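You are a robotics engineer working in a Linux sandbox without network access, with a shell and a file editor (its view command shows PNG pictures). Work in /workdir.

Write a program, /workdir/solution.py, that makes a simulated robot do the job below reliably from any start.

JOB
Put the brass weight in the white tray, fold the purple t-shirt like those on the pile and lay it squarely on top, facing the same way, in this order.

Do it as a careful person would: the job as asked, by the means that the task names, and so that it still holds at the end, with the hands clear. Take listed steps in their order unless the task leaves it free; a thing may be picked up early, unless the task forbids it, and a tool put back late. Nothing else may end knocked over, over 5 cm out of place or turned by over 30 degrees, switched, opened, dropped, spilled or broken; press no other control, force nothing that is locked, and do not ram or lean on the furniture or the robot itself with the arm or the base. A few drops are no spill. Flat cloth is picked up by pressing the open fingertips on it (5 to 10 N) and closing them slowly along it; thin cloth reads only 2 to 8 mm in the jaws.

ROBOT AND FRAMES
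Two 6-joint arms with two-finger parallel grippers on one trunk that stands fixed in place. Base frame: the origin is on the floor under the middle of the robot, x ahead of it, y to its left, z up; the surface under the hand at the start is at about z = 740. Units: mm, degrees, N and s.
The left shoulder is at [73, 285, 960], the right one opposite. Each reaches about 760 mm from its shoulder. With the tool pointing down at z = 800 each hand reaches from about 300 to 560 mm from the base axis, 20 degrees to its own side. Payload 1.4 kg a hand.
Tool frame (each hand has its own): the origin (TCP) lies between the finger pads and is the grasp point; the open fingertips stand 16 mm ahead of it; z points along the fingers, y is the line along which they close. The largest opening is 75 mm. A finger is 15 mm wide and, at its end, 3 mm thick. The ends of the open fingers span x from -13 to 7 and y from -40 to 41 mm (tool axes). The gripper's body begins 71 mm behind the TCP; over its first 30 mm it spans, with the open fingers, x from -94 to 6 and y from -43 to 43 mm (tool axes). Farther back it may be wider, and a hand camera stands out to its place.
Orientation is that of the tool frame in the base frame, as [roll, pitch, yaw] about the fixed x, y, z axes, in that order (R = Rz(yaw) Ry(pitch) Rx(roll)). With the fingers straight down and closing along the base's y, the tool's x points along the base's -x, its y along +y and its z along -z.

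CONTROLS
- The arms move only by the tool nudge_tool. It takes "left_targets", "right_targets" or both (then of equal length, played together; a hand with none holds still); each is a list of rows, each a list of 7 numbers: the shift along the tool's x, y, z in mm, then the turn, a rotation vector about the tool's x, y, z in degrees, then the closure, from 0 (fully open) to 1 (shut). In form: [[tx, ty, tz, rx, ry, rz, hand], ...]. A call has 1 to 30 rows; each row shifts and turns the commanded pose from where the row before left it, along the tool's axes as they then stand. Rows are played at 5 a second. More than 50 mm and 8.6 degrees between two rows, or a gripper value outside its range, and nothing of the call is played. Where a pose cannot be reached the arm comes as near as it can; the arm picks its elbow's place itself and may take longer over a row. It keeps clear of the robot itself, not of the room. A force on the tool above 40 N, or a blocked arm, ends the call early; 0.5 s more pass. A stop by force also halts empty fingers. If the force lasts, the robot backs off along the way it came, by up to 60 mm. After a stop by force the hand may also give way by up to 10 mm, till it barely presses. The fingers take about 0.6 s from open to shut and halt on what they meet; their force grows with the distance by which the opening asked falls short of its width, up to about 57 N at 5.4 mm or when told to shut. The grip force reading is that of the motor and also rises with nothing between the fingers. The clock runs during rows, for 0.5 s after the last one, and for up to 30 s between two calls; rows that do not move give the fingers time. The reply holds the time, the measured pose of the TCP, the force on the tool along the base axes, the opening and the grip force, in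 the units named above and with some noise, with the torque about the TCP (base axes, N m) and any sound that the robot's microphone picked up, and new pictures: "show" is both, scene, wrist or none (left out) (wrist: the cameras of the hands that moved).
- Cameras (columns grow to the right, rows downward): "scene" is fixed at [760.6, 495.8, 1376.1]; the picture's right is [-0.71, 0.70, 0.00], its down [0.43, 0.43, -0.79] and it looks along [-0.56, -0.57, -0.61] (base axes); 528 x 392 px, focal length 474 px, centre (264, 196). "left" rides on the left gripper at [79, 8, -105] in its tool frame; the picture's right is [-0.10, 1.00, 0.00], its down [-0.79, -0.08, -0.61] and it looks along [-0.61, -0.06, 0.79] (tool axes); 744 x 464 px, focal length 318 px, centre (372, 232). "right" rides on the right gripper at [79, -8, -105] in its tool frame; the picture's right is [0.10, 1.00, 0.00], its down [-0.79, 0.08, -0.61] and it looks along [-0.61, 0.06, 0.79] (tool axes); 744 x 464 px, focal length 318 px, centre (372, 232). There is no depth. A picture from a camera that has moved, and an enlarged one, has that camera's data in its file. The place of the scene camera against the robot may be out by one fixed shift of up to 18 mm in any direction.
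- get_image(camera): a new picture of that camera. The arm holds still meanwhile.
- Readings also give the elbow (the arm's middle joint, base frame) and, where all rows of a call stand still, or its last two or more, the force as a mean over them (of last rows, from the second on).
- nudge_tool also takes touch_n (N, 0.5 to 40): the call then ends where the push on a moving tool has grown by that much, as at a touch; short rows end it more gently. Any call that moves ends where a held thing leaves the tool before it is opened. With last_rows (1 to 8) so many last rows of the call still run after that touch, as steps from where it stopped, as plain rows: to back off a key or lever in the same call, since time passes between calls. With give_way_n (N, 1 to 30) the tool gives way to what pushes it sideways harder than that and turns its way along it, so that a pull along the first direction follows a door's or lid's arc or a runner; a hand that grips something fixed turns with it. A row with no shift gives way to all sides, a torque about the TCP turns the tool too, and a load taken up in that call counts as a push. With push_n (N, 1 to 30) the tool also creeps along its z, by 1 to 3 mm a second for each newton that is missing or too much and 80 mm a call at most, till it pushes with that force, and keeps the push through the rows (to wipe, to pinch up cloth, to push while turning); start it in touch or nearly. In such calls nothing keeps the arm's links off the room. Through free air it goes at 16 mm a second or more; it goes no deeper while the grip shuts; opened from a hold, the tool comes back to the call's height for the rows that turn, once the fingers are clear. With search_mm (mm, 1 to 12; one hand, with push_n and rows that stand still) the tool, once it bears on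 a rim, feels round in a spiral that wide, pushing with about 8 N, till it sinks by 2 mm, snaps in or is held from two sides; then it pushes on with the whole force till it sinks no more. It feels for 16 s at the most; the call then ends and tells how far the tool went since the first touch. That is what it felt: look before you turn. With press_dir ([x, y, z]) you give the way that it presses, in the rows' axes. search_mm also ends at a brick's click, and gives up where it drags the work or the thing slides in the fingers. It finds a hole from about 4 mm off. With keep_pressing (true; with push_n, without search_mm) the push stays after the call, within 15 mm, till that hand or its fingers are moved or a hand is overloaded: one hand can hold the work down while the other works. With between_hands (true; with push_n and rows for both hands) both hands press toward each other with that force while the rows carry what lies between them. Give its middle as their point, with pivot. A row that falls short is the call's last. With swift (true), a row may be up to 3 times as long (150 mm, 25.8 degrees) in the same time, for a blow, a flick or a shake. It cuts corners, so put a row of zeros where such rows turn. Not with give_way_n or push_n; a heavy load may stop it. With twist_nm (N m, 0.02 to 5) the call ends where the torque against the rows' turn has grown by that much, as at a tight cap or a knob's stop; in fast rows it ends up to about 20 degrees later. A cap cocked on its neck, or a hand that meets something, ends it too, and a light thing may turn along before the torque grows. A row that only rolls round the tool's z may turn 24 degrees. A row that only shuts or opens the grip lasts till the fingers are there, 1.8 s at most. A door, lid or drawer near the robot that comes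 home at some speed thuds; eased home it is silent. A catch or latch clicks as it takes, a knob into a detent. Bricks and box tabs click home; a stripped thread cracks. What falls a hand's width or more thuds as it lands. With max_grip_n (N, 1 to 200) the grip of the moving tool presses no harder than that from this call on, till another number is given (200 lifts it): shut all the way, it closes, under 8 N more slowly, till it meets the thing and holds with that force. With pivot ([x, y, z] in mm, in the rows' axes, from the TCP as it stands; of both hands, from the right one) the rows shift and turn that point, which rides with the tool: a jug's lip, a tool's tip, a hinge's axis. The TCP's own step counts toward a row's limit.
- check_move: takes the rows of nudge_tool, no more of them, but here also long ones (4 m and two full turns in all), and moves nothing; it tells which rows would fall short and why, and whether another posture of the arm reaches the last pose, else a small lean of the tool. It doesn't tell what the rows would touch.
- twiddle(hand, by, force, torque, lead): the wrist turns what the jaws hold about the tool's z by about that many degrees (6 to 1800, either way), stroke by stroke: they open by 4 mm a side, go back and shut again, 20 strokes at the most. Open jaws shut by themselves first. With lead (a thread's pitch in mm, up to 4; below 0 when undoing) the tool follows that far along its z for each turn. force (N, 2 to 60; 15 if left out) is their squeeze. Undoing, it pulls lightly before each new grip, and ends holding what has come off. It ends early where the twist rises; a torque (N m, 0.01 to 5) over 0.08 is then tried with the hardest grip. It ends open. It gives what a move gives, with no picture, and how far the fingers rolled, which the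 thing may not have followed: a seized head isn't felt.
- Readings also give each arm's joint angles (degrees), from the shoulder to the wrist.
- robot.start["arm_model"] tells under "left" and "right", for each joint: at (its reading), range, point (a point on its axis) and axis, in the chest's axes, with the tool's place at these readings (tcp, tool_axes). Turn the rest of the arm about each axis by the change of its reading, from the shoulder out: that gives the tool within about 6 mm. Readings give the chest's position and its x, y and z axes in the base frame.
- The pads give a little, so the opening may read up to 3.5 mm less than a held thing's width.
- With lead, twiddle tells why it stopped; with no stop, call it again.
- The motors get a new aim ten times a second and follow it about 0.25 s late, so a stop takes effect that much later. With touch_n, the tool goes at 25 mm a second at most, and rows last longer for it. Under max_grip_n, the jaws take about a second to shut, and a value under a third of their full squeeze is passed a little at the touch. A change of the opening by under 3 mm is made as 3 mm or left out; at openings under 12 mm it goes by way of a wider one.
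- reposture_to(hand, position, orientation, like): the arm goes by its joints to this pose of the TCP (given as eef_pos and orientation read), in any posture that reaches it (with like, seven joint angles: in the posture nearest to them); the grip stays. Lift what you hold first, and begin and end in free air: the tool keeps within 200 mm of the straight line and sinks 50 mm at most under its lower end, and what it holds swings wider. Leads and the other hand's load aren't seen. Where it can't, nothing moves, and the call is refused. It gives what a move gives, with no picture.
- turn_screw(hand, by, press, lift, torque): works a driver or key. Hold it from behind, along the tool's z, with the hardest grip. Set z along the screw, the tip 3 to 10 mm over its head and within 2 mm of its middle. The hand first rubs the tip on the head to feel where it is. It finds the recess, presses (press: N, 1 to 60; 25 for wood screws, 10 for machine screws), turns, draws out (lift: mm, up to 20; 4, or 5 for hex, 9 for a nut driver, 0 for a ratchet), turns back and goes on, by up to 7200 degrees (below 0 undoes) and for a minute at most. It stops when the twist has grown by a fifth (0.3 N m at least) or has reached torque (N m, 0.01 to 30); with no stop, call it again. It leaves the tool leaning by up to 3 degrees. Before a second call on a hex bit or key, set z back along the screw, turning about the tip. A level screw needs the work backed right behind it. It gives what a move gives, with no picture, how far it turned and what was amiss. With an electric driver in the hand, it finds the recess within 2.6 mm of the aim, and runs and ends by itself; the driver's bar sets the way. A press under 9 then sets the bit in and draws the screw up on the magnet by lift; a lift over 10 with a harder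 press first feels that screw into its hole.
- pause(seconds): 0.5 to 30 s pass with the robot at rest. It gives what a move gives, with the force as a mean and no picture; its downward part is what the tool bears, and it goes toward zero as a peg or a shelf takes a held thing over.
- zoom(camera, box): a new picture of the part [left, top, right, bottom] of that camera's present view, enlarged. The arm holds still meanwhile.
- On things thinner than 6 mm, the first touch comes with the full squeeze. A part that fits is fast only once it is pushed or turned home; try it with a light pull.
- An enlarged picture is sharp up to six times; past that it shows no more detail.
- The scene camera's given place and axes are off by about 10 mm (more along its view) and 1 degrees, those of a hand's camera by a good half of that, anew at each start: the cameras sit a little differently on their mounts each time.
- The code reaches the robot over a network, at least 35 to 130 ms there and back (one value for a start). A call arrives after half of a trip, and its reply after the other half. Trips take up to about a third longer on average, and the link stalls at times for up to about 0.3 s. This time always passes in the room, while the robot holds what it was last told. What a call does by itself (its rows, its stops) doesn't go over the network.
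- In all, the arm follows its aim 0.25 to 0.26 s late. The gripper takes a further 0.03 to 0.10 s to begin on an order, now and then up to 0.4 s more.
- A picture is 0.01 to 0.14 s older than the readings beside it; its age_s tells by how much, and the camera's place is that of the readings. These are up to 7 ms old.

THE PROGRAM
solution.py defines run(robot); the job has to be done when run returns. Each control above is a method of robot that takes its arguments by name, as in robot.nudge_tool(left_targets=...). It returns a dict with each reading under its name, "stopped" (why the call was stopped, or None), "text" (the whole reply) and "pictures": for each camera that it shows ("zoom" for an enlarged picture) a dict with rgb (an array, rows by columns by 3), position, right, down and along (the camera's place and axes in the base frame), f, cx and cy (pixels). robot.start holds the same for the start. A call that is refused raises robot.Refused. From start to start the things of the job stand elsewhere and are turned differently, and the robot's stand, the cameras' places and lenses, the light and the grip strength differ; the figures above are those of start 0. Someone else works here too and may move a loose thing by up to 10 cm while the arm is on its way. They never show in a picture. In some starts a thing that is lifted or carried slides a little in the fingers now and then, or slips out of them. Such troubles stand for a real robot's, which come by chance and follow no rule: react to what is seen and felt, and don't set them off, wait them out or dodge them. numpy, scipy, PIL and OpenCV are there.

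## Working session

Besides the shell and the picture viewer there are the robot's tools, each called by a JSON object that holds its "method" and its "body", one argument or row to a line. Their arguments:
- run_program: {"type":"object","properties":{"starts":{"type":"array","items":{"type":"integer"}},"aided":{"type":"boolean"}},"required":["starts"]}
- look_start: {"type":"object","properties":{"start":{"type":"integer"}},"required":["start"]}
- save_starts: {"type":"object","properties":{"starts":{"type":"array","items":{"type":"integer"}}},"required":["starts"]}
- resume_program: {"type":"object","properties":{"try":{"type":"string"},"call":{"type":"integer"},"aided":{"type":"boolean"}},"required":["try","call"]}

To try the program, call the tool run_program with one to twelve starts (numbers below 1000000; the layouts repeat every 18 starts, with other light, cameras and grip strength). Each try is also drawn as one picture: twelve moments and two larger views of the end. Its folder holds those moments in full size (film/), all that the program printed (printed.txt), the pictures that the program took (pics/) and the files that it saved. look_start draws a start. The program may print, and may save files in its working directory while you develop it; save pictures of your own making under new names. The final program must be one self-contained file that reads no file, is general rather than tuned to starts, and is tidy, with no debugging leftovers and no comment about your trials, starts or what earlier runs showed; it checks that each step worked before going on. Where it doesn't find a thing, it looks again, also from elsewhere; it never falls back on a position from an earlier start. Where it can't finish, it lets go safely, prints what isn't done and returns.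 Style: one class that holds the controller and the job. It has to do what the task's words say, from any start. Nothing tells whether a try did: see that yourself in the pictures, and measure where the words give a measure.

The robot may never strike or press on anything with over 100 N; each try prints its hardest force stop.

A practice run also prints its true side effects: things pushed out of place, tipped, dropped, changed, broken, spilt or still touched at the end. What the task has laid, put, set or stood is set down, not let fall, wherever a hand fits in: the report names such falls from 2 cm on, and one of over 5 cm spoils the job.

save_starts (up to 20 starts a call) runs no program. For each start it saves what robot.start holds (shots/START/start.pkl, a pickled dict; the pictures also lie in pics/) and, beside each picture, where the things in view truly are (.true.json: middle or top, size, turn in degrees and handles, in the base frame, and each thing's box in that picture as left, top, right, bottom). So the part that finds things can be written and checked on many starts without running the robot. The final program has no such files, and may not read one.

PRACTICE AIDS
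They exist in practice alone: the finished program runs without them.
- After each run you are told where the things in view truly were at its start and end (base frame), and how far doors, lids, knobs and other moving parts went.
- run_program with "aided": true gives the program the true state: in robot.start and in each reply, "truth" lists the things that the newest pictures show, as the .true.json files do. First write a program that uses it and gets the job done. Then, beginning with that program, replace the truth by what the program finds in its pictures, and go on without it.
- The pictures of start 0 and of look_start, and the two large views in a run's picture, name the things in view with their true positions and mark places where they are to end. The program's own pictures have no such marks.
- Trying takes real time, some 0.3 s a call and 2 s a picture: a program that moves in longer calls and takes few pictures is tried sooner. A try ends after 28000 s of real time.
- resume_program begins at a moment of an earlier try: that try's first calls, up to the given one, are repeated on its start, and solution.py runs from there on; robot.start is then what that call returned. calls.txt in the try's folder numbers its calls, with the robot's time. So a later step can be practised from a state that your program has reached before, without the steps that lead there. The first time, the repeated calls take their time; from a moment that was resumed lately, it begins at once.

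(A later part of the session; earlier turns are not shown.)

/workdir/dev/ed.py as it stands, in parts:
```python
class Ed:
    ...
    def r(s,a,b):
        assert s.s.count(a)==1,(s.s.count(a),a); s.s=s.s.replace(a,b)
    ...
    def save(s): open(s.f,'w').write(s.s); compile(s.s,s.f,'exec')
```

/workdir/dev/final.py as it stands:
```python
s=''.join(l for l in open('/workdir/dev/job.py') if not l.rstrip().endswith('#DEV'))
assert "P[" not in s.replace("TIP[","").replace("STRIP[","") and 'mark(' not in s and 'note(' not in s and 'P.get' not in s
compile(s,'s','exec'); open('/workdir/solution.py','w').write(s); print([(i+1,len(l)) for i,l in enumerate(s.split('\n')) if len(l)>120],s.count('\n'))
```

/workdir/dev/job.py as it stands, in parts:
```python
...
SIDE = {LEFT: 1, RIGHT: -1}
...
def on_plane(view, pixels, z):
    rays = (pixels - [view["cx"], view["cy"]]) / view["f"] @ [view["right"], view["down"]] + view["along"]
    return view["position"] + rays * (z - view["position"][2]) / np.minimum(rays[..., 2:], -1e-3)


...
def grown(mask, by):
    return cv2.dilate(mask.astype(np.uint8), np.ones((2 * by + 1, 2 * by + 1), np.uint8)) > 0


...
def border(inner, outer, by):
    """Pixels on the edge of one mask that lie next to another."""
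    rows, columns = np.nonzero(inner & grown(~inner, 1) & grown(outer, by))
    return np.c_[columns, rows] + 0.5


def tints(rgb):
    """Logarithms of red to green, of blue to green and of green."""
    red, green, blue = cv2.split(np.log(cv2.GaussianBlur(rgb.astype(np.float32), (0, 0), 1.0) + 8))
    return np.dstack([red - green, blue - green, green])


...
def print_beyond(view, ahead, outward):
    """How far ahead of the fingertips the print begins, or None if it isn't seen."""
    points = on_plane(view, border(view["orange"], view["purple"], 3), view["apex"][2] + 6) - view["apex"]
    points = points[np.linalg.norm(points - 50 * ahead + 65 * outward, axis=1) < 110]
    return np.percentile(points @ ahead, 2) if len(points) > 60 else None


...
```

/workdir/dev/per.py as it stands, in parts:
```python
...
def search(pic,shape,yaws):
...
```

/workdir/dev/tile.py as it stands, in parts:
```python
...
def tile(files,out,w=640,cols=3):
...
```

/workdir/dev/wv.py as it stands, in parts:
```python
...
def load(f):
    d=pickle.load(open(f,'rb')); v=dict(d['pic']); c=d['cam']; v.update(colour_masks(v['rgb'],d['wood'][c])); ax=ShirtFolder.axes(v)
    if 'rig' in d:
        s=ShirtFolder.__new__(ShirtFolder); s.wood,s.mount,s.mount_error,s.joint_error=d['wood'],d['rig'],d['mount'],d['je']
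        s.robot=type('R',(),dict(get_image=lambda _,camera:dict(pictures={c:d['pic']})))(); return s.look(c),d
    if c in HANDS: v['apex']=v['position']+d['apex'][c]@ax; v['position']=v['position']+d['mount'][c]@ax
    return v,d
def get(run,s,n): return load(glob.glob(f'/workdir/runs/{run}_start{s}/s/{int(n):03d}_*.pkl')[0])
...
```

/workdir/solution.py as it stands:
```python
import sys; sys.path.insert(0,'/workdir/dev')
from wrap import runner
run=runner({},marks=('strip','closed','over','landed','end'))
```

```bash
cd /workdir; sed -n 800,1200p dev/job.py
```

```text
                return {LEFT: np.zeros(3)}
            taken[0] = seen
            return {LEFT: (seen - inset - 4 * attempt) * outward}

        point = place(shirt, *taken, TABLE)
        self.pinch({LEFT: (point, self.stance(LEFT, point, yaw))}, gauge, 34, 7)
        return taken

    def pinch_shoulder(self, shirt, yaw):
        """Pinch the shoulder with the right hand; gives the point of the shirt that is held."""
        taken = np.array([412.0, SHOULDER_GRIP])

        def gauge(views, attempt):
            view = views[RIGHT]
            seen = fine_pose(view, SHIRT, shirt, 130, touching=True)
            if seen is None:
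                return {RIGHT: np.zeros(3)}
            taken[:] = within(seen, view["apex"])
            return {RIGHT: (place(seen, 412 - 4 * attempt, SHOULDER_GRIP, 0) - view["apex"]) * FLAT}

        point = place(shirt, *taken, TABLE)
        self.pinch({RIGHT: (point, self.stance(RIGHT, point, yaw, freedom=10))}, gauge, 34, 5)
        return taken

    def find_shirt(self):
        """Find the spread shirt from above its hem, and draw the hem closer if the left hand can't reach it."""
        shirt = self.find("shirt", self.see_shirt, self.views(RIGHT, (380, -300)))
        for _ in range(4):
            corner = place(shirt, 40, 135, TABLE)
            yaw = heading(corner - ARM_BASE[LEFT])
            self.travel({LEFT: [(np.array([320, 0, TABLE + 150]), pointing_down(yaw, 10), 14), (corner + 110 * Z,)]})
            shirt = self.find("shirt", self.see_shirt, map(self.look, (LEFT, "scene", RIGHT)))
            hem = place(shirt, 28, HEM_GRIP - 12, TABLE)
            if self.stance(LEFT, hem, heading(hem - ARM_BASE[LEFT])) is not None:
                return shirt
            corner = place(shirt, 25, 135, TABLE)
            rotation = self.stance(LEFT, corner, yaw)
            if rotation is None:
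                break
            self.slide(LEFT, corner, rotation, 20, about_z(shirt[2]) @ [-8, 50, 0])
        raise RuntimeError("the shirt is out of reach")

    def take_fold_line(self, shirt):
        """Take the hem with the left hand and the shoulder with the right.

        Gives for each hand the point of the shirt that it holds and its yaw against the shirt.
        """
        point = place(shirt, 25, HEM_GRIP, TABLE)
        yaw = heading(point - ARM_BASE[LEFT])
        hem = self.pinch_hem(shirt, yaw)

        # Drawing the hem in brings the shoulder within the right hand's reach and makes room for that arm.
        hold = np.array([245, max(point[1] + 60, -150), TABLE + 90])
        swing = heading(place(shirt, 415, HEM_GRIP, 0) - hold)
        self.travel({LEFT: [(point + 34 * Z,), (hold, turn(-50 * X) @ pointing_down(yaw + swing - shirt[2]))],
                     RIGHT: [(None,), (np.array([450, -380, TABLE + 190]), pointing_down(10, 10), 14)]}, speed=150)
        drawn = self.find("shirt", self.see_shirt, map(self.look, (RIGHT, "scene")))
        point = place(drawn, 412, SHOULDER_GRIP, TABLE)
        right_yaw = (drawn[2] + heading(point - ARM_BASE[RIGHT])) / 2
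        self.travel({RIGHT: [(point + 90 * Z, pointing_down(right_yaw))]})
        closer = fine_pose(self.look(RIGHT), SHIRT, drawn, 160)
        drawn = drawn if closer is None else closer
        shoulder = self.pinch_shoulder(drawn, right_yaw)
        return {LEFT: (hem, yaw - shirt[2]), RIGHT: (shoulder, right_yaw - drawn[2])}

    def fold_sides(self):
        """Fold the spread shirt into a strip beside the pile; gives about where the strip lies."""
        shirt = self.find_shirt()
        held = self.take_fold_line(shirt)
        pile_edge = min(place(self.pile, along, -128, 0)[1] for along in (226, 455))
        strip = np.array([np.clip(shirt[0] - 78, 260, 305), min(pile_edge, -45) - 90, 0.0])
        reach = {hand: held[hand][0][1] + RIGHT_FOLD[hand] for hand in HANDS}

        def line(*stages):
            """Waypoints by the share of the way back to the right fold, the added height and the lean."""
            ways = {hand: [] for hand in HANDS}
            for back, share, rise, lean in stages:
                for hand, ((along, across), yaw) in held.items():
                    tip = place(strip, along + 14 * (hand == RIGHT), across - back * (reach[hand] + 25),
                                TABLE + 16 + share * (reach[hand] - 16) + rise)
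                    if hand == LEFT:
                        rotation = turn(-lean * X) @ pointing_down(max(yaw, np.interp(lean, [0, 70], [yaw, -25])), 8)
                    else:
                        rotation = self.reachable(hand, tip, pointing_down(yaw, 0, 20 * back), 6)
                        tip[2] += max(0, TABLE + 38 - (tip + rotation @ (HAND_HULL[0, :3] - TIP))[2])
                    ways[hand].append((tip, rotation))
            return ways

        self.carry({LEFT: [(self.aim[LEFT][0] + 30 * Z,)], RIGHT: [(self.aim[RIGHT][0] + 110 * Z,)]})
        self.carry(line(*[(0, 1, 182, 55)] * 3))
        self.carry(line((0.5, 1, 100, 66), (1, 1, 0, 68)), 150)
        self.carry(line(*[(part, part, 0, 30 + 38 * part) for part in (0.75, 0.5, 0.25, 0)]), 150)
        self.set_opening(HANDS, 30, 1)
        self.travel({LEFT: [(self.aim[LEFT][0] + [0, 30, 70],)], RIGHT: [(self.aim[RIGHT][0] + [0, 10, 70],)]})
        return strip

    def bring_strip_in(self, strip):
        """Draw the strip closer if the left hand would have to lean its camera onto the pile to reach it."""
        self.travel({LEFT: [(place(strip, 110, 170, TABLE + 200), pointing_down(-35, 20), 75),
                            (place(self.pile, PILE_MIDDLE - 40, 0, PILE_TOP + 90), pointing_down(self.pile[2] - 15))],
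                     RIGHT: [(place(strip, 250, -110, TABLE + 200), pointing_down(15, 20), 75),
                             (place(strip, 100, -75, TABLE + 200), pointing_down(15, 0))]})
        way = next(way for way in range(0, 400, 5)
                   if self.leeway(LEFT, place(strip, 215 - way, 65, TABLE - 12), pointing_down(-90, 22)) > 10)
        if way <= 15:
            return strip
        way = min(way, strip[0] - 205)
        self.slide(RIGHT, place(strip, 95, 5, TABLE), pointing_down(0), 75, -way * X)
        return strip - way * X

    def measure_pile(self):
        """Look at the pile from close above."""
        for _ in range(3):
            spot = place(self.pile, PILE_MIDDLE - 40, 0, PILE_TOP + 60)
            self.travel({LEFT: [(spot, pointing_down(self.pile[2] - 15), 75)]})
            seen = self.see_shape(self.look(LEFT), PILE, self.pile[2] + np.array([-8, 0, 8]), self.pile, trust=3)
            self.note('pile', seen, self.pile)  #DEV
            if seen is None:
                self.pile = self.find("pile", self.see_pile, self.views(LEFT, (400, 120)))
                continue
            moved, self.pile = within(self.pile, place(seen, PILE_MIDDLE, 0, 0)) - [PILE_MIDDLE, 0], seen
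            if np.linalg.norm(moved) < 35:
                return

    def measure_strip(self, strip):
        """Look down on the strip. Gives its pose and its shape as it came out."""
        self.travel({RIGHT: [(place(strip, 75, -75, TABLE + 240), pointing_down(15, 0), 75)]})
        self.mark('strip')  #DEV
        for camera in (RIGHT, "scene"):
            view = self.look(camera)
            pose, score = rough_pose(view, STRIP, range(-16, 17, 4), strip)
            pose = fine_pose(view, STRIP, pose, trust=3)
            if pose is None:
                continue
            points = view["edges"]
            sides = [points[(abs(points[:, 0] - 215) < 195) & (abs(points[:, 1] - 88 * side) < 32)] for side in (1, -1)]
            self.note('strip', camera, score, view['fit'], [len(s) for s in sides])  #DEV
            if score > 0.5 and min(map(len, sides)) > 20:
                halves = []
                for sign, side in zip((1, -1), sides):
                    edge = least_squares(lambda line: np.polyval(line, side[:, 0]) - side[:, 1], [0, 88 * sign],
                                         loss="cauchy", f_scale=3).x
                    halves.append([(along, np.polyval(edge, along)) for along in (0, 432)]
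                                  + [(along, sign * across) for along, across in NECK[1:]])
                self.note('edges', np.array([h[:2] for h in halves])[..., 1].ravel())  #DEV
                return pose, garment(halves[0], STRIP["rim_z"], STRIP["print_z"], halves[1])
        raise RuntimeError("the shirt's sides did not fold under")

    def take_half_line(self, strip, shape):
        """Pinch both edges of the strip halfway along it, squarely opposite each other."""
        ahead, left = about_z(strip[2])[:, :2].T
        edges = {LEFT: np.interp(HALF_LINE, *shape["outline"][:-3:-1].T),
                 RIGHT: np.interp(HALF_LINE, *shape["outline"][:2].T)}

        def gauge(views, attempt):
            gaps = {hand: print_beyond(view, ahead, SIDE[hand] * left) for hand, view in views.items()}
            gaps = [gap + HALF_LINE - (PRINT_AT - 60) + 2 * SIDE[hand] for hand, gap in gaps.items() if gap is not None]
            along = np.mean(gaps) if gaps and len(views) == 2 else 0.0
            skew = (self.measured(LEFT)[0] - self.measured(RIGHT)[0]) @ ahead
            self.note('skew', round(skew, 1), np.round(gaps, 1))  #DEV
            if len(gaps) == 2:
                skew = 0.7 * skew + 0.3 * (gaps[1] - gaps[0])
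            insets = {hand: edge_beyond(view, SIDE[hand] * left) for hand, view in views.items()}
            if insets.get(LEFT, 0) is None and insets.get(RIGHT) is not None:  # the pile hides the left edge
                insets[LEFT] = (edges[LEFT] - edges[RIGHT] - insets[RIGHT]
                                - (self.measured(LEFT)[0] - self.measured(RIGHT)[0]) @ left)
            shifts = {}
            for hand, inset in insets.items():
                across = 0.0 if inset is None else inset - HALF_INSET - 2 * attempt
                self.note('half', hand[0].upper(), round(along, 1), inset and round(inset))  #DEV
                shifts[hand] = (along * (abs(along) > 4) * ahead
                                + SIDE[hand] * (across * (abs(across) > 5) * left - skew / len(views) * ahead))
            return shifts

        grips = {}
        for hand, lean in ((LEFT, 22), (RIGHT, 32)):
            point = place(strip, HALF_LINE - 15, edges[hand] - HALF_INSET * SIDE[hand] - 4, TABLE)
            # The finger on the collar's side has more cloth to draw, so it is set a little lower.
            rotation = pointing_down(strip[2] - 89 * SIDE[hand], lean, -1.5 * SIDE[hand])
            grips[hand] = point, self.reachable(hand, point - 12 * Z, rotation, 12, -rotation[:, 1])
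        self.pinch(grips, gauge, 70, 2.2)

    def lay_on_pile(self, strip):
        """Lift the strip by its half line, which folds it, and lay it on the pile from the collar backward."""
        tips = {hand: self.measured(hand)[0] for hand in HANDS}
        rotations = {hand: about_z(-strip[2]) @ self.aim[hand][1] for hand in HANDS}
        middle = np.r_[(tips[LEFT] + tips[RIGHT])[:2] / 2, strip[2]]
        half_span = within(middle, tips[LEFT])[1] + 13  # a slight pull keeps the fold taut
        pile = np.r_[place(self.pile, PILE_MIDDLE, 0, 0)[:2], self.pile[2]]
        seen_pile = self.see_shape(self.look("scene"), PILE, [pile[2]], self.pile)

        hover = place(pile, 142, 0, PILE_TOP + 215)
        over = 142 - np.clip(np.linalg.norm(hover - half_span * Y - ARM_BASE[RIGHT]) - 722, 0, 35)
        # To reach far, the hands pitch about the fold where they can, since turning them would bend it.
        pitch = np.clip((np.linalg.norm(hover * FLAT) - 520) / 7, 0, 25)

        def pair(pose, *stages, twist=0.0):
            """Waypoints as (along pose, height). Leaning inward keeps the hanging sides tucked in."""
            ways = {hand: [] for hand in HANDS}
            facing = about_z(pose[2] + twist)
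            for (along, z), hand in product(stages, HANDS):
                tip = place(pose, along, 0, z) + half_span * SIDE[hand] * facing[:, 1]
                lean = turn(-pitch * (along > 0) * Y) @ turn(-SIDE[hand] * 20 * (z > PILE_TOP + 60) * X)
                rotation = facing @ lean @ rotations[hand]
                toward = np.cross(rotation[:, 2], tip - ARM_BASE[hand] + 120 * Z)
                ways[hand].append((tip, self.reachable(hand, tip, rotation, 6, toward)))
            return ways

        def lay(end, twist):
            """Let the hanging shirt come to rest over the pile's far edge, then draw it back and down."""
            self.carry(pair(pile, (over - 15, PILE_TOP + 255), *[(over, PILE_TOP + 215)] * 6, twist=twist), 160)
            self.mark('over')  #DEV
            self.carry(pair(pile, (100, PILE_TOP + 185), (-10, PILE_TOP + 110), (end, PILE_TOP + 26), twist=twist), 120)
            self.mark('landed')  #DEV
            self.note('collar', None if seen_pile is None else collar_offset(self.zoomed, seen_pile), round(end), round(twist, 1))  #DEV

        self.carry(pair(middle, (0, TABLE + 120), (0, TABLE + 296)), 150)
        end, twist = -106, -2
        lay(end, twist)
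        if seen_pile is not None:
            offset = collar_offset(self.look_closely(place(seen_pile, 370, 0, PILE_TOP)), seen_pile)
            if offset is not None and abs(offset).max() >= 13:
                self.carry(pair(pile, (-10, PILE_TOP + 115), (90, PILE_TOP + 200)), 120)
                lay(end - np.clip(offset[0] / 2, -8, 10), twist - np.clip(offset[1] / 5, -7, 5))
        self.set_opening(HANDS, 30, 1)
        back = about_z(pile[2]) @ -X
        self.travel({hand: [(tip - 25 * rotation[:, 2] + 10 * back,), (tip + [-20, 40 * SIDE[hand], 90],)]
                     for hand, (tip, rotation, _) in self.aim.items()})

    def fold_onto_pile(self, near):
        strip, shape = self.measure_strip(near)
        self.measure_pile()
        self.take_half_line(strip, shape)
        self.lay_on_pile(strip)

    def lies_on_pile(self, view):
        """Whether the folded shirt covers the pile squarely, with no cloth beside it."""
        top = self.see_shape(view, FOLDED, [self.pile[2]], self.pile, least=1.5, trust=3)
        if top is None:
            return False
        off_middle = abs(within(self.pile, place(top, PILE_MIDDLE, 0, 0)) - [PILE_MIDDLE, 0]).max()
        grid = table_grid(PILE_TOP, 5)
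        cloth = grid[sample(view, despeckled(view["purple"], 3), grid) > 0.5]
        stray_area = (outline_offsets(PILE["outline"], within(top, cloth))[0] > 25).sum() * 5**2
        return off_middle < 25 and abs(top[2] - self.pile[2]) < 10 and stray_area < 400

    # The job

    def survey(self):
        """Take the hands away from the pile; gives a view of it and of the tray from above."""
        self.travel({LEFT: [(place(self.pile, 260, 150, PILE_TOP + 160), pointing_down(-30, 15), 75),
                            (place(self.pile, 250, 0, PILE_TOP + 160), pointing_down(self.pile[2], -12))],
                     RIGHT: [(place(self.pile, 260, -200, PILE_TOP + 160), pointing_down(40, 20), 75),
                             (np.array([330, -350, TABLE + 200]), pointing_down(0))]})
        self.mark('end')  #DEV
        view = self.look(LEFT)
        self.travel({LEFT: [(place(self.pile, 280, 170, PILE_TOP + 160), pointing_down(0))]})
        return view

    def let_go(self):
        """Set down whatever is held and raise the hands."""
        ways = {}
        for hand in filter(self.holds, HANDS):
            tip = self.aim[hand][0]
            over_pile = (abs(within(self.pile, tip) - [PILE_MIDDLE, 0]) < [125, 105]).all()
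            ways[hand] = [(tip * FLAT + (PILE_TOP + 20 if over_pile else TABLE + 22) * Z,)]
        with suppress(RuntimeError):
            self.move(ways, speed=80)
        for hand in HANDS:
            with suppress(RuntimeError):
                self.set_opening([hand], 50)
                self.rise(hand)

    def with_second_try(self, step, *arguments):
        try:
            return step(*arguments)
        except RuntimeError as trouble:
            print(f"Trying once more: {trouble}.")
            self.let_go()
            self.park(*HANDS)
            return step(*arguments)

    def mark(self, tag): pass  #DEV
    def note(self, *a): pass  #DEV
    def work(self):
        weight, shirt = "put the weight in the tray", "fold the shirt and lay it squarely on the pile"
        to_do = [weight, shirt]
        try:
            self.calibrate_cameras()
            self.pile = self.find("pile", self.see_pile, self.views(LEFT, (400, 120)))
            self.calibrate_arms()
            self.park(RIGHT)
            self.with_second_try(self.put_weight_in_tray)
            to_do.remove(weight)
            self.measure_pile()
            strip = self.bring_strip_in(self.with_second_try(self.fold_sides))
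            self.with_second_try(self.fold_onto_pile, strip)
            view = self.survey()
            if self.lies_on_pile(view):
                to_do.remove(shirt)
            if not (self.weight_is_in_tray(view) or self.weight_is_in_tray(self.look(LEFT))):
                to_do.insert(0, weight)
        except Exception as trouble:
            print(f"Stopped: {trouble}.")
            self.let_go()
        print(f"Not done: {'; '.join(to_do)}." if to_do else "The job is done.")


def run(robot):
    ShirtFolder(robot).work()
```

```bash
cd /workdir; cat dev/wv.py; cat dev/wrap.py; ls runs | tail -14; ls runs/030_2038*/ runs/030_2038*/s; ls runs/*/s/*_pinch.pkl | wc -l; cat dev/ed.py
```

```text
import sys,glob; sys.path.insert(0,'/workdir/dev')
from job import *
import pickle
from tile import tile
from lib import thing
np.set_printoptions(precision=1,suppress=True,linewidth=200,legacy='1.25')
def load(f):
    d=pickle.load(open(f,'rb')); v=dict(d['pic']); c=d['cam']; v.update(colour_masks(v['rgb'],d['wood'][c])); ax=ShirtFolder.axes(v)
    if 'rig' in d:
        s=ShirtFolder.__new__(ShirtFolder); s.wood,s.mount,s.mount_error,s.joint_error=d['wood'],d['rig'],d['mount'],d['je']
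        s.robot=type('R',(),dict(get_image=lambda _,camera:dict(pictures={c:d['pic']})))(); return s.look(c),d
    if c in HANDS: v['apex']=v['position']+d['apex'][c]@ax; v['position']=v['position']+d['mount'][c]@ax
    return v,d
def get(run,s,n): return load(glob.glob(f'/workdir/runs/{run}_start{s}/s/{int(n):03d}_*.pkl')[0])
if __name__=='__main__':
    ims=[]
    for a in sys.argv[3:]:
        run,s,ns=a.split(':')
        for n in ns.split(','):
            v,d=get(run,s,n); im=v['rgb'][:,:,::-1].copy()
            for p in border(v['cloth'],v['ground'],5).astype(int)[::3]: im[p[1],p[0]]=(0,255,0)
            if 'apex' in v: cv2.circle(im,project(v,v['apex']).astype(int).tolist(),4,(0,0,255),-1)
            cv2.putText(im,f'{s}:{n} {d["mount"].get(d["cam"])}',(4,20),0,.7,(0,255,0),2); ims.append(im)
    tile(ims,'/workdir/dev/t.png',int(sys.argv[1]),int(sys.argv[2]))
import sys,os,pickle,traceback; sys.path.insert(0,'/workdir/dev')
import job
from job import *
from lib import startno,tolog,thing
import v2
class Dev(ShirtFolder):
    n=0; truth=None; marks=None
    def save(s,cam,tag,r):
        s.n+=1; os.makedirs('s',exist_ok=True); pic=r['pictures'][cam]; s.truth=r.get('truth')
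        pickle.dump(dict(cam=cam,tag=tag,pic=pic,truth=s.truth,aim=dict(s.aim),wood=s.wood,mount=s.mount_error,rig=s.mount,je=s.joint_error,true={h:s.measured(h) for h in HANDS},pile=s.pile,state={k:v for k,v in s.readings.items() if k.startswith(('left_','right_','time'))}),open(f's/{s.n:03d}_{cam}_{tag}.pkl','wb'))
        cv2.imwrite(f's/{s.n:03d}_{cam}_{tag}.png',pic['rgb'][:,:,::-1])
    def who(s):
        return [f.name for f in traceback.extract_stack() if f.filename.endswith('job.py') and f.name not in('move','travel','carry','play','look','find','views','<dictcomp>','<genexpr>','set_opening')][-1]
    def look(s,cam):
        rb=s.robot; me=s
        class R:
            def get_image(_,camera):
                r=rb.get_image(camera=camera); me.save(camera,me.who(),r); print('  look',me.n,camera); return r
        s.robot=R()
        try: return super().look(cam)
        finally: s.robot=rb
    def mark(s,tag):
        if s.marks is not None and tag not in s.marks: return True
        s.save('scene',tag,s.robot.get_image(camera='scene')); sh=thing(s.truth or [],'purple t-shirt')
        if tag in('landed',):
            v=s.robot.start['pictures']['scene']; c=place(s.pile,340,0,790); uv=project(v,c); r=v['f']*190/((c-v['position'])@v['along'])
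            box=[int(x) for x in np.clip([*(uv-[r,.75*r]),*(uv+[r,.75*r])],0,[528,392]*2)]
            r=s.robot.zoom(camera='scene',box=box); r['pictures']['scene']=r['pictures']['zoom']; s.save('scene',tag+'Z',r); s.zoomed=r['pictures']['zoom']
        if tag in('closedd',): [s.save(h,tag+'W',s.robot.get_image(camera=h)) for h in HANDS]
        print('LOOK',tag,sh and {k:(np.array(v).astype(int).tolist() if k!='lies_open' else v) for k,v in sh[0].items() if k not in('name','box')})
        return True
    def note(s,*a): print('NOTE',*a)
    def play(s,steps,**kw):
        g=min(v2.gap(*[st.get(h,s.aim[h]) for h in HANDS]) for st in steps[::-2])
        e=super().play(steps,**kw); r=s.readings
        print(f"{s.who():12s} t={r['time']:.0f} n={len(steps)} gap={g[0] if g[0]>25 else g}",*[f"| {h[0]} {s.measured(h)[0].round().astype(int)} d={(s.measured(h)[0]-steps[-1][h][0]).round().astype(int)} tilt={np.degrees(np.arccos(-s.measured(h)[1][2,2])):.0f} F={np.round(r[h+'_contact_force']).astype(int)} w={r[h+'_gripper_width']} g={r[h+'_grip_force']:.0f}" for h in steps[0]])
        if e: print('ENDED',e,[l for l in r['text'].split('\n') if 'reach' in l])
        if 'thud' in r['text']: print('SOUND thud')
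        return e
def runner(V=None,marks=None,job_=None):
    def run(robot):
        tolog(); v=(V or {}).get(startno(),{}); print(v); job.P.update(v)
        try:
            d=Dev(robot); d.marks=marks; (job_ or Dev.work)(d)
        except Exception: print('EXC',traceback.format_exc()[-900:])
    return run
029_start2063
029_start2064
030_start2020
030_start2021
030_start2027
030_start2038
030_start2039
030_start2045
030_start2057
030_start2063
030_start2075
030_start22
030_start23
030_start29
1211
class Ed:
    def __init__(s,f='/workdir/dev/job.py'): s.f=f; s.s=open(f).read()
    def r(s,a,b):
        assert s.s.count(a)==1,(s.s.count(a),a); s.s=s.s.replace(a,b)
    def between(s,a,b,new):
        assert s.s.count(a)==1,(s.s.count(a),a); i=s.s.index(a); j=s.s.index(b,i); s.s=s.s[:i]+new+s.s[j:]
    def save(s): open(s.f,'w').write(s.s); compile(s.s,s.f,'exec')ls: cannot access 'runs/030_2038*/': No such file or directory
ls: cannot access 'runs/030_2038*/s': No such file or directory
```

```bash
cd /workdir; ls runs/030_start2038/s | grep pkl; grep -n -E "skew|half|look " runs/030_start2038/*.txt | tail -50; ls runs/030_start2038
```

```text
001_left_calibrate_cameras.pkl
002_right_calibrate_cameras.pkl
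003_left_calibrate_cameras.pkl
004_right_calibrate_cameras.pkl
005_left_work.pkl
006_scene_calibrate_arms.pkl
007_left_calibrate_arms.pkl
008_right_calibrate_arms.pkl
009_left_calibrate_arms.pkl
010_right_calibrate_arms.pkl
011_left_calibrate_arms.pkl
012_right_calibrate_arms.pkl
013_left_calibrate_arms.pkl
014_right_calibrate_arms.pkl
015_left_put_weight_in_tray.pkl
016_scene_put_weight_in_tray.pkl
017_left_put_weight_in_tray.pkl
018_left_grasp_weight.pkl
019_left_grasp_weight.pkl
020_left_put_weight_in_tray.pkl
021_left_put_weight_in_tray.pkl
022_left_measure_pile.pkl
023_right_find_shirt.pkl
024_left_find_shirt.pkl
025_left_find_shirt.pkl
026_left_pinch.pkl
027_left_pinch.pkl
028_right_take_fold_line.pkl
029_right_take_fold_line.pkl
030_right_pinch.pkl
031_right_pinch.pkl
032_scene_strip.pkl
033_right_measure_strip.pkl
034_left_measure_pile.pkl
035_left_pinch.pkl
036_right_pinch.pkl
037_left_pinch.pkl
038_right_pinch.pkl
039_left_pinch.pkl
040_right_pinch.pkl
041_left_pinch.pkl
042_right_pinch.pkl
043_left_pinch.pkl
044_right_pinch.pkl
045_scene_closed.pkl
046_scene_lay_on_pile.pkl
047_scene_over.pkl
048_scene_landed.pkl
049_scene_landedZ.pkl
050_scene_over.pkl
051_scene_landed.pkl
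052_scene_landedZ.pkl
053_scene_end.pkl
054_left_survey.pkl
runs/030_start2038/log.txt:17:  look 11 left
runs/030_start2038/log.txt:18:  look 12 right
runs/030_start2038/log.txt:20:  look 13 left
runs/030_start2038/log.txt:21:  look 14 right
runs/030_start2038/log.txt:24:  look 15 left
runs/030_start2038/log.txt:25:  look 16 scene
runs/030_start2038/log.txt:26:  look 17 left
runs/030_start2038/log.txt:28:  look 18 left
runs/030_start2038/log.txt:30:  look 19 left
runs/030_start2038/log.txt:34:  look 20 left
runs/030_start2038/log.txt:39:  look 21 left
runs/030_start2038/log.txt:41:  look 22 left
runs/030_start2038/log.txt:43:  look 23 right
runs/030_start2038/log.txt:45:  look 24 left
runs/030_start2038/log.txt:54:  look 25 left
runs/030_start2038/log.txt:56:  look 26 left
runs/030_start2038/log.txt:58:  look 27 left
runs/030_start2038/log.txt:61:  look 28 right
runs/030_start2038/log.txt:63:  look 29 right
runs/030_start2038/log.txt:65:  look 30 right
runs/030_start2038/log.txt:67:  look 31 right
runs/030_start2038/log.txt:86:  look 33 right
runs/030_start2038/log.txt:90:  look 34 left
runs/030_start2038/log.txt:93:  look 35 left
runs/030_start2038/log.txt:94:  look 36 right
runs/030_start2038/log.txt:95:NOTE skew 3.0 [-11.2  -2.5]
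runs/030_start2038/log.txt:96:NOTE half L -6.8 8
runs/030_start2038/log.txt:97:NOTE half R -6.8 29
runs/030_start2038/log.txt:99:  look 37 left
runs/030_start2038/log.txt:100:  look 38 right
runs/030_start2038/log.txt:101:NOTE skew -2.4 [-1.2  0.1]
runs/030_start2038/log.txt:102:NOTE half L -0.5 37
runs/030_start2038/log.txt:103:NOTE half R -0.5 32
runs/030_start2038/log.txt:105:  look 39 left
runs/030_start2038/log.txt:106:  look 40 right
runs/030_start2038/log.txt:107:NOTE skew -2.2 [2.2 0.7]
runs/030_start2038/log.txt:108:NOTE half L 1.5 35
runs/030_start2038/log.txt:109:NOTE half R 1.5 32
runs/030_start2038/log.txt:111:  look 41 left
runs/030_start2038/log.txt:112:  look 42 right
runs/030_start2038/log.txt:113:NOTE skew -4.8 [ 7.2 31.9]
runs/030_start2038/log.txt:114:NOTE half L 19.6 30
runs/030_start2038/log.txt:115:NOTE half R 19.6 32
runs/030_start2038/log.txt:117:  look 43 left
runs/030_start2038/log.txt:118:  look 44 right
runs/030_start2038/log.txt:119:NOTE skew -6.8 [-14.5 -21.4]
runs/030_start2038/log.txt:120:NOTE half L -18.0 36
runs/030_start2038/log.txt:121:NOTE half R -18.0 34
runs/030_start2038/log.txt:124:  look 46 scene
runs/030_start2038/log.txt:141:  look 54 left
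calls.txt
film
film.png
log.txt
pics
printed.txt
s
solution.py
```

```bash
cd /workdir; cat > dev/pb.py <<'E'
from wv import *
import re
def halfs(run):
    for dd in sorted(glob.glob(f'/workdir/runs/{run}_start*')):
        fs=sorted(glob.glob(dd+'/s/*.pkl')); k=[i for i,f in enumerate(fs) if 'measure_strip' in f]
        if not k: continue
        for f in fs[k[0]:]:
            if f.endswith('_pinch.pkl'): yield f
v,d=get('030',2038,42)
t=tints(v['rgb'])-d['wood']['right']
im=v['rgb'][:,:,::-1].copy()
m=im.copy(); m[v['orange']]=(0,165,255); m[v['purple']]=(255,0,200); m[v['brass']]=(0,255,255)
rb=np.clip((t[...,0]-t[...,1])*128+64,0,255).astype(np.uint8); li=np.clip((t[...,2]+2)*100,0,255).astype(np.uint8)
tile([im,m,cv2.applyColorMap(rb,cv2.COLORMAP_JET),cv2.applyColorMap(li,cv2.COLORMAP_JET)],'/workdir/dev/t.png',600,2)
E
cd dev; cat tile.py; python pb.py
```

```text
import sys,cv2,numpy as np,os
def tile(files,out,w=640,cols=3):
    ims=[]
    for f in files:
        im=cv2.imread(f) if isinstance(f,str) else f
        im=cv2.resize(im,(w,int(round(w*im.shape[0]/im.shape[1]))),interpolation=cv2.INTER_AREA if im.shape[1]>w else cv2.INTER_CUBIC)
        if isinstance(f,str): cv2.putText(im,'/'.join(f.split('/')[-3:]).replace('pics/','').replace('runs/','').replace('.png',''),(4,16),0,0.5,(0,255,0),1)
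        ims.append(im)
    rows=[]
    for r in range(0,len(ims),cols):
        R=ims[r:r+cols]; h=max(i.shape[0] for i in R)
        R=[np.pad(i,((0,h-i.shape[0]),(0,0),(0,0))) for i in R]+[np.zeros((h,w,3),np.uint8)]*(cols-len(R))
        rows.append(np.hstack(R))
    cv2.imwrite(out,np.vstack(rows))
if __name__=='__main__':
    tile(sys.argv[3:],'/workdir/dev/t.png',int(sys.argv[1]),int(sys.argv[2]))
```

View /workdir/dev/t.png

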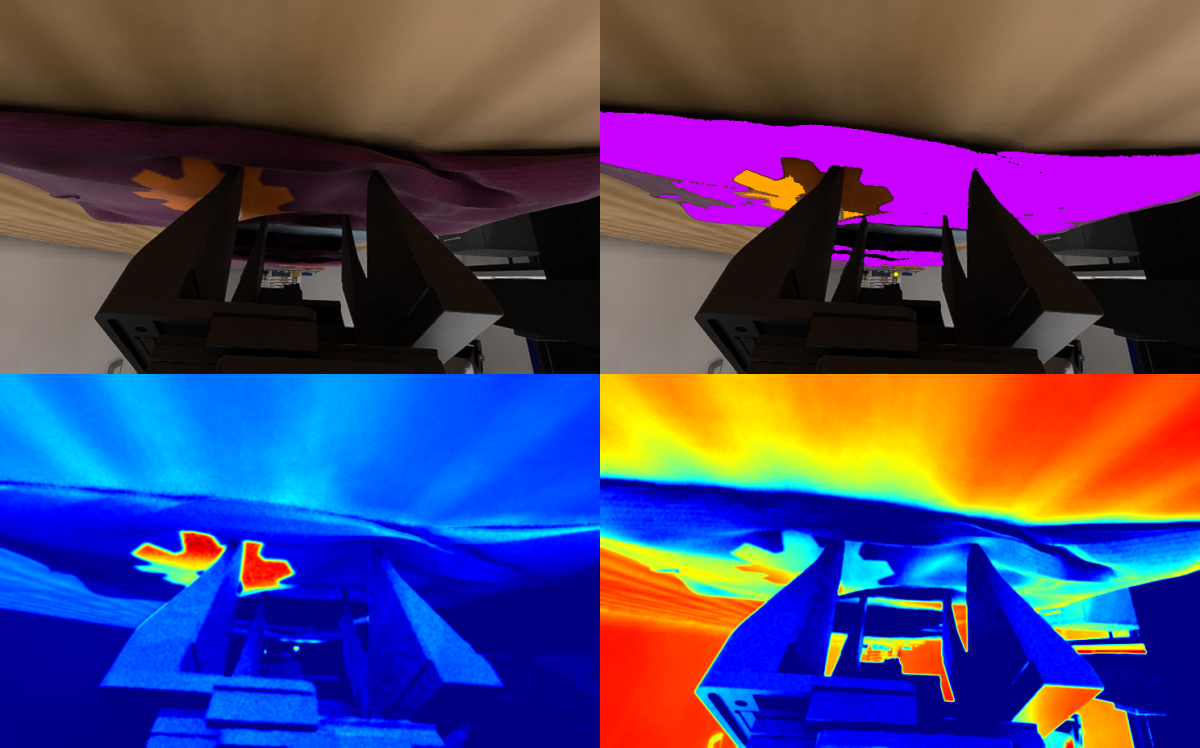

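```bash
cd /workdir/dev; cat > pb.py <<'E'
from wv import *
import re
def halfs(run):
    for dd in sorted(glob.glob(f'/workdir/runs/{run}_start*')):
        fs=sorted(glob.glob(dd+'/s/*.pkl')); k=[i for i,f in enumerate(fs) if 'measure_strip' in f]
        if not k: continue
        for f in fs[k[0]:]:
            if f.endswith('_pinch.pkl'): yield f
D=[]
for run in ('024','025','026','027','029','030'):
    for f in halfs(run):
        try: v,d=load(f)
        except Exception as e: continue
        h=d['cam']
        a=print_beyond(v,X,SIDE[h]*Y)
        red,blue,light=cv2.split(tints(v['rgb'])-d['wood'][h])
        v['orange']=~v['brass']&~v['purple']&(red-blue>np.where(light>-0.9,0.4,0.65))&(d['wood'][h][2]<=5.45)
        b=print_beyond(v,X,SIDE[h]*Y)
        if a is None or b is None or abs(a-b)>3: print(f[14:],a and round(a,1),b and round(b,1))
        else: D.append(b-a)
print(len(D),np.mean(D),np.std(D))
E
python pb.py
```

```text
027_start29/s/036_left_pinch.pkl 12.1 7.5
029_start2021/s/038_right_pinch.pkl 0.5 -3.4
029_start2021/s/040_right_pinch.pkl 17.9 -5.4
029_start2045/s/036_left_pinch.pkl 14.6 9.2
030_start2038/s/042_right_pinch.pkl 36.3 7.6
399 0.11183908209014166 0.2719459194714977
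```

```bash
cd /workdir/dev; cat > pb2.py <<'E'
from wv import *
R=[]
for f in sorted(glob.glob('/workdir/runs/0[23][0-9]_start*/s/*.pkl')):
    if int(f.split('/')[3][:3])<25: continue
    if 'Z.pkl' in f: continue
    try: v,d=load(f)
    except Exception as e: continue
    h=d['cam']
    red,blue,light=cv2.split(tints(v['rgb'])-d['wood'][h])
    o=~v['brass']&~v['purple']&(red-blue>np.where(light>-0.9,0.4,0.65))&(d['wood'][h][2]<=5.45)
    new=o&~grown(v['orange'],4)
    R.append((new.sum(),f))
R.sort(reverse=True); print(len(R)); ims=[]
for n,f in R[:60:5]:
    print(n,f[14:]); v,d=load(f); h=d['cam']
    red,blue,light=cv2.split(tints(v['rgb'])-d['wood'][h])
    o=~v['brass']&~v['purple']&(red-blue>np.where(light>-0.9,0.4,0.65))
    im=v['rgb'][:,:,::-1].copy(); im[o&~v['orange']]=(0,255,0); ims.append(im)
tile(ims,'/workdir/dev/t.png',330,4)
E
python pb2.py
```

```text
2670
3572 029_start2021/s/040_right_pinch.pkl
2546 030_start23/s/039_right_pinch.pkl
2013 030_start2027/s/041_right_pinch.pkl
1614 030_start2038/s/044_right_pinch.pkl
1407 029_start2028/s/037_left_pinch.pkl
1358 026_start7/s/040_right_pinch.pkl
1193 025_start4/s/019_left_grasp_weight.pkl
1119 026_start16/s/019_left_grasp_weight.pkl
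1061 029_start2021/s/037_left_pinch.pkl
1005 029_start2057/s/036_right_pinch.pkl
984 025_start8/s/036_right_pinch.pkl
958 027_start21/s/038_right_pinch.pkl
```

View /workdir/dev/t.png

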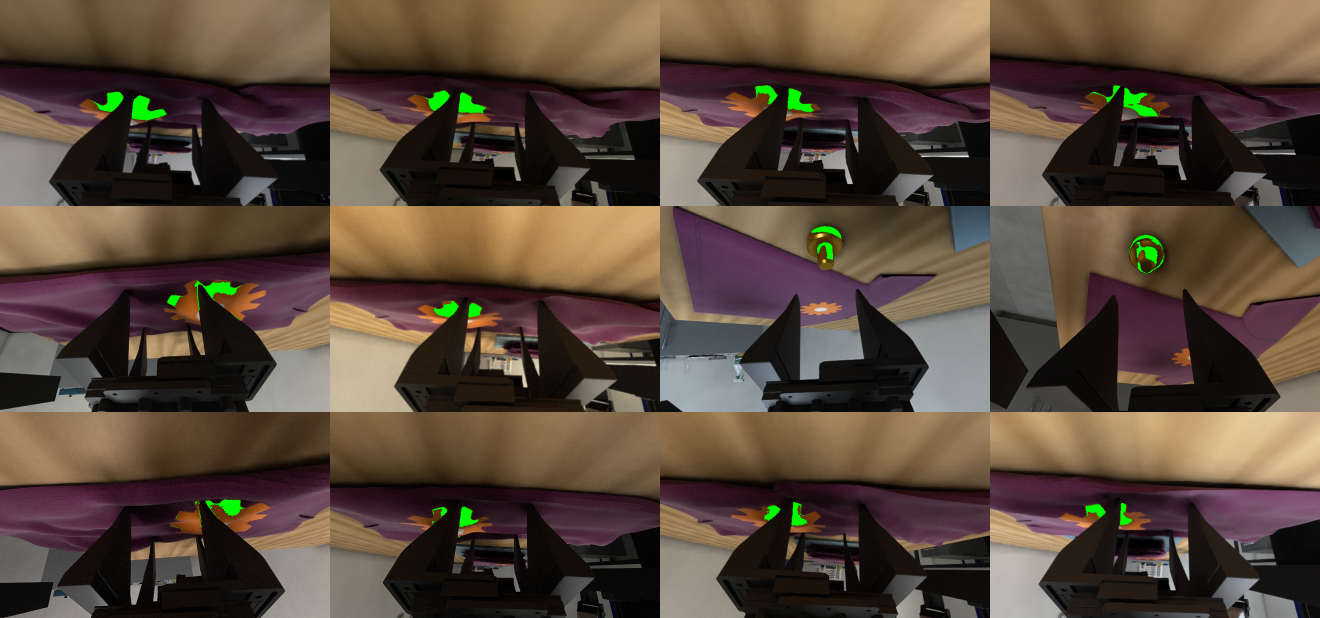

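```bash
cd /workdir/dev; cp job.py job_v30.py; python - <<'E'
from ed import Ed
e=Ed()
e.r('''    board = (blue - red > 0.6)''','''    shaded_orange = ~brass & ~purple & (red - blue > 0.65)
    board = (blue - red > 0.6)''')
e.r('''    masks = dict(purple=purple, brass=brass, orange=orange, cloth=purple | orange, ground=board | table, white=white)
''','''    masks = dict(purple=purple, brass=brass, orange=orange, white=white,
                 ink=orange | shaded_orange, cloth=purple | orange, ground=board | table)
''')
e.r('''    points = on_plane(view, border(view["orange"], view["purple"], 3), view["apex"][2] + 6) - view["apex"]''',
'''    points = on_plane(view, border(view["ink"], view["purple"], 3), view["apex"][2] + 6) - view["apex"]''')
e.r('''            along = np.mean(gaps) if gaps and len(views) == 2 else 0.0
''','''            gaps = [gap for gap in gaps if gap < min(gaps) + 22]  # a partly hidden print seems farther off
            along = np.mean(gaps) if gaps and len(views) == 2 else 0.0
''')
e.r('''            for _ in range(4):
                points.update(unsure)
''','''            for allowed in [tolerance] * 3 + [10] * 3:
                points.update(unsure)
''')
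e.r('''                          if tolerance < np.linalg.norm(shift) < 70}''','''                          if allowed < np.linalg.norm(shift) < 70}''')
e.r('''/ 7, 0, 25)''','''/ 14, 0, 10)''')
e.save()
E
cd ..; python dev/final.py; grep -n "DEV\|P\[" solution.py; grep -h "NOTE skew" runs/0{26,27,29,30}_*/log.txt | python -c "
import sys,re,numpy as np
d=[]
for l in sys.stdin:
    g=re.search(r'\[(.*)\]',l)
    if g:
        v=[float(x) for x in g.group(1).split()]
        if len(v)==2: d.append(v[1]-v[0])
print(len(d),np.sort(d).round())
"; cat dev/endv.py
```

```text
[] 1095
938:                return pose, garment(halves[0], STRIP["rim_z"], STRIP["print_z"], halves[1])
137 [-22. -20. -19. -18. -18. -18. -16. -16. -15. -15. -14. -14. -14. -14.
 -14. -14. -14. -14. -13. -13. -13. -13. -13. -12. -12. -12. -12. -12.
 -12. -11. -11. -10. -10. -10. -10. -10. -10.  -9.  -9.  -9.  -9.  -9.
  -9.  -8.  -8.  -8.  -8.  -7.  -7.  -7.  -7.  -7.  -6.  -6.  -6.  -6.
  -6.  -6.  -6.  -6.  -5.  -5.  -5.  -4.  -4.  -4.  -4.  -4.  -4.  -4.
  -3.  -3.  -3.  -2.  -2.  -2.  -2.  -2.  -2.  -2.  -1.  -1.  -1.  -1.
  -0.  -0.   0.   1.   1.   1.   2.   2.   2.   2.   2.   3.   3.   3.
   3.   3.   3.   3.   4.   4.   4.   4.   5.   5.   5.   5.   5.   6.
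   6.   6.   6.   7.   7.   7.   7.   7.   7.   7.   7.   7.   8.   8.
   8.   8.   9.   9.   9.  10.  11.  13.  14.  18.  25.]
import sys,glob,cv2,numpy as np; sys.path.insert(0,'/workdir/dev')
from tile import tile
run,W,cols,kinds=sys.argv[1],int(sys.argv[2]),int(sys.argv[3]),sys.argv[4].split(',')
sel=sys.argv[5:] ; ims=[]
for d in sorted(glob.glob(f'/workdir/runs/{run}_start*'),key=lambda d:int(d.split('start')[-1])):
    k=d.split('start')[-1]
    if sel and k not in sel: continue
    for kind in kinds:
        f=sorted(glob.glob(d+('/film/*.png' if kind=='film' else f'/pics/*{kind}*.png')))[-1]
        im=cv2.imread(f)
        if kind in('left','film'):
            b,g,r=cv2.split(im.astype(float)+8); m=((r/g>1.35)&(b/g>1.05)).astype(np.uint8)
            m=cv2.morphologyEx(m,cv2.MORPH_OPEN,np.ones((5,5),np.uint8)); ys,xs=np.nonzero(m)
            if len(xs):
                cx,cy=(xs.min()+xs.max())//2,(ys.min()+ys.max())//2; h=int(max(np.ptp(xs),np.ptp(ys))*.68)
                im=im[max(0,cy-h):cy+h,max(0,cx-h):cx+h+(h//2 if kind=='left' else 0)]
        im=cv2.resize(im,(W,W*im.shape[0]//im.shape[1]),interpolation=cv2.INTER_CUBIC)
        im=(255*(im/255.)**.8).astype(np.uint8)
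        cv2.putText(im,k,(4,18),0,.6,(0,255,0),2); ims.append(im)
tile(ims,'/workdir/dev/t.png',W,cols)
```

```bash
cd /workdir; sed -i 's/min(gaps) + 22/min(gaps) + 26/' dev/job.py; python dev/final.py; cp dev/job.py dev/job_v31.py; python -c "import solution"; grep -c DEV solution.py
```

```text
[] 1095
0
```

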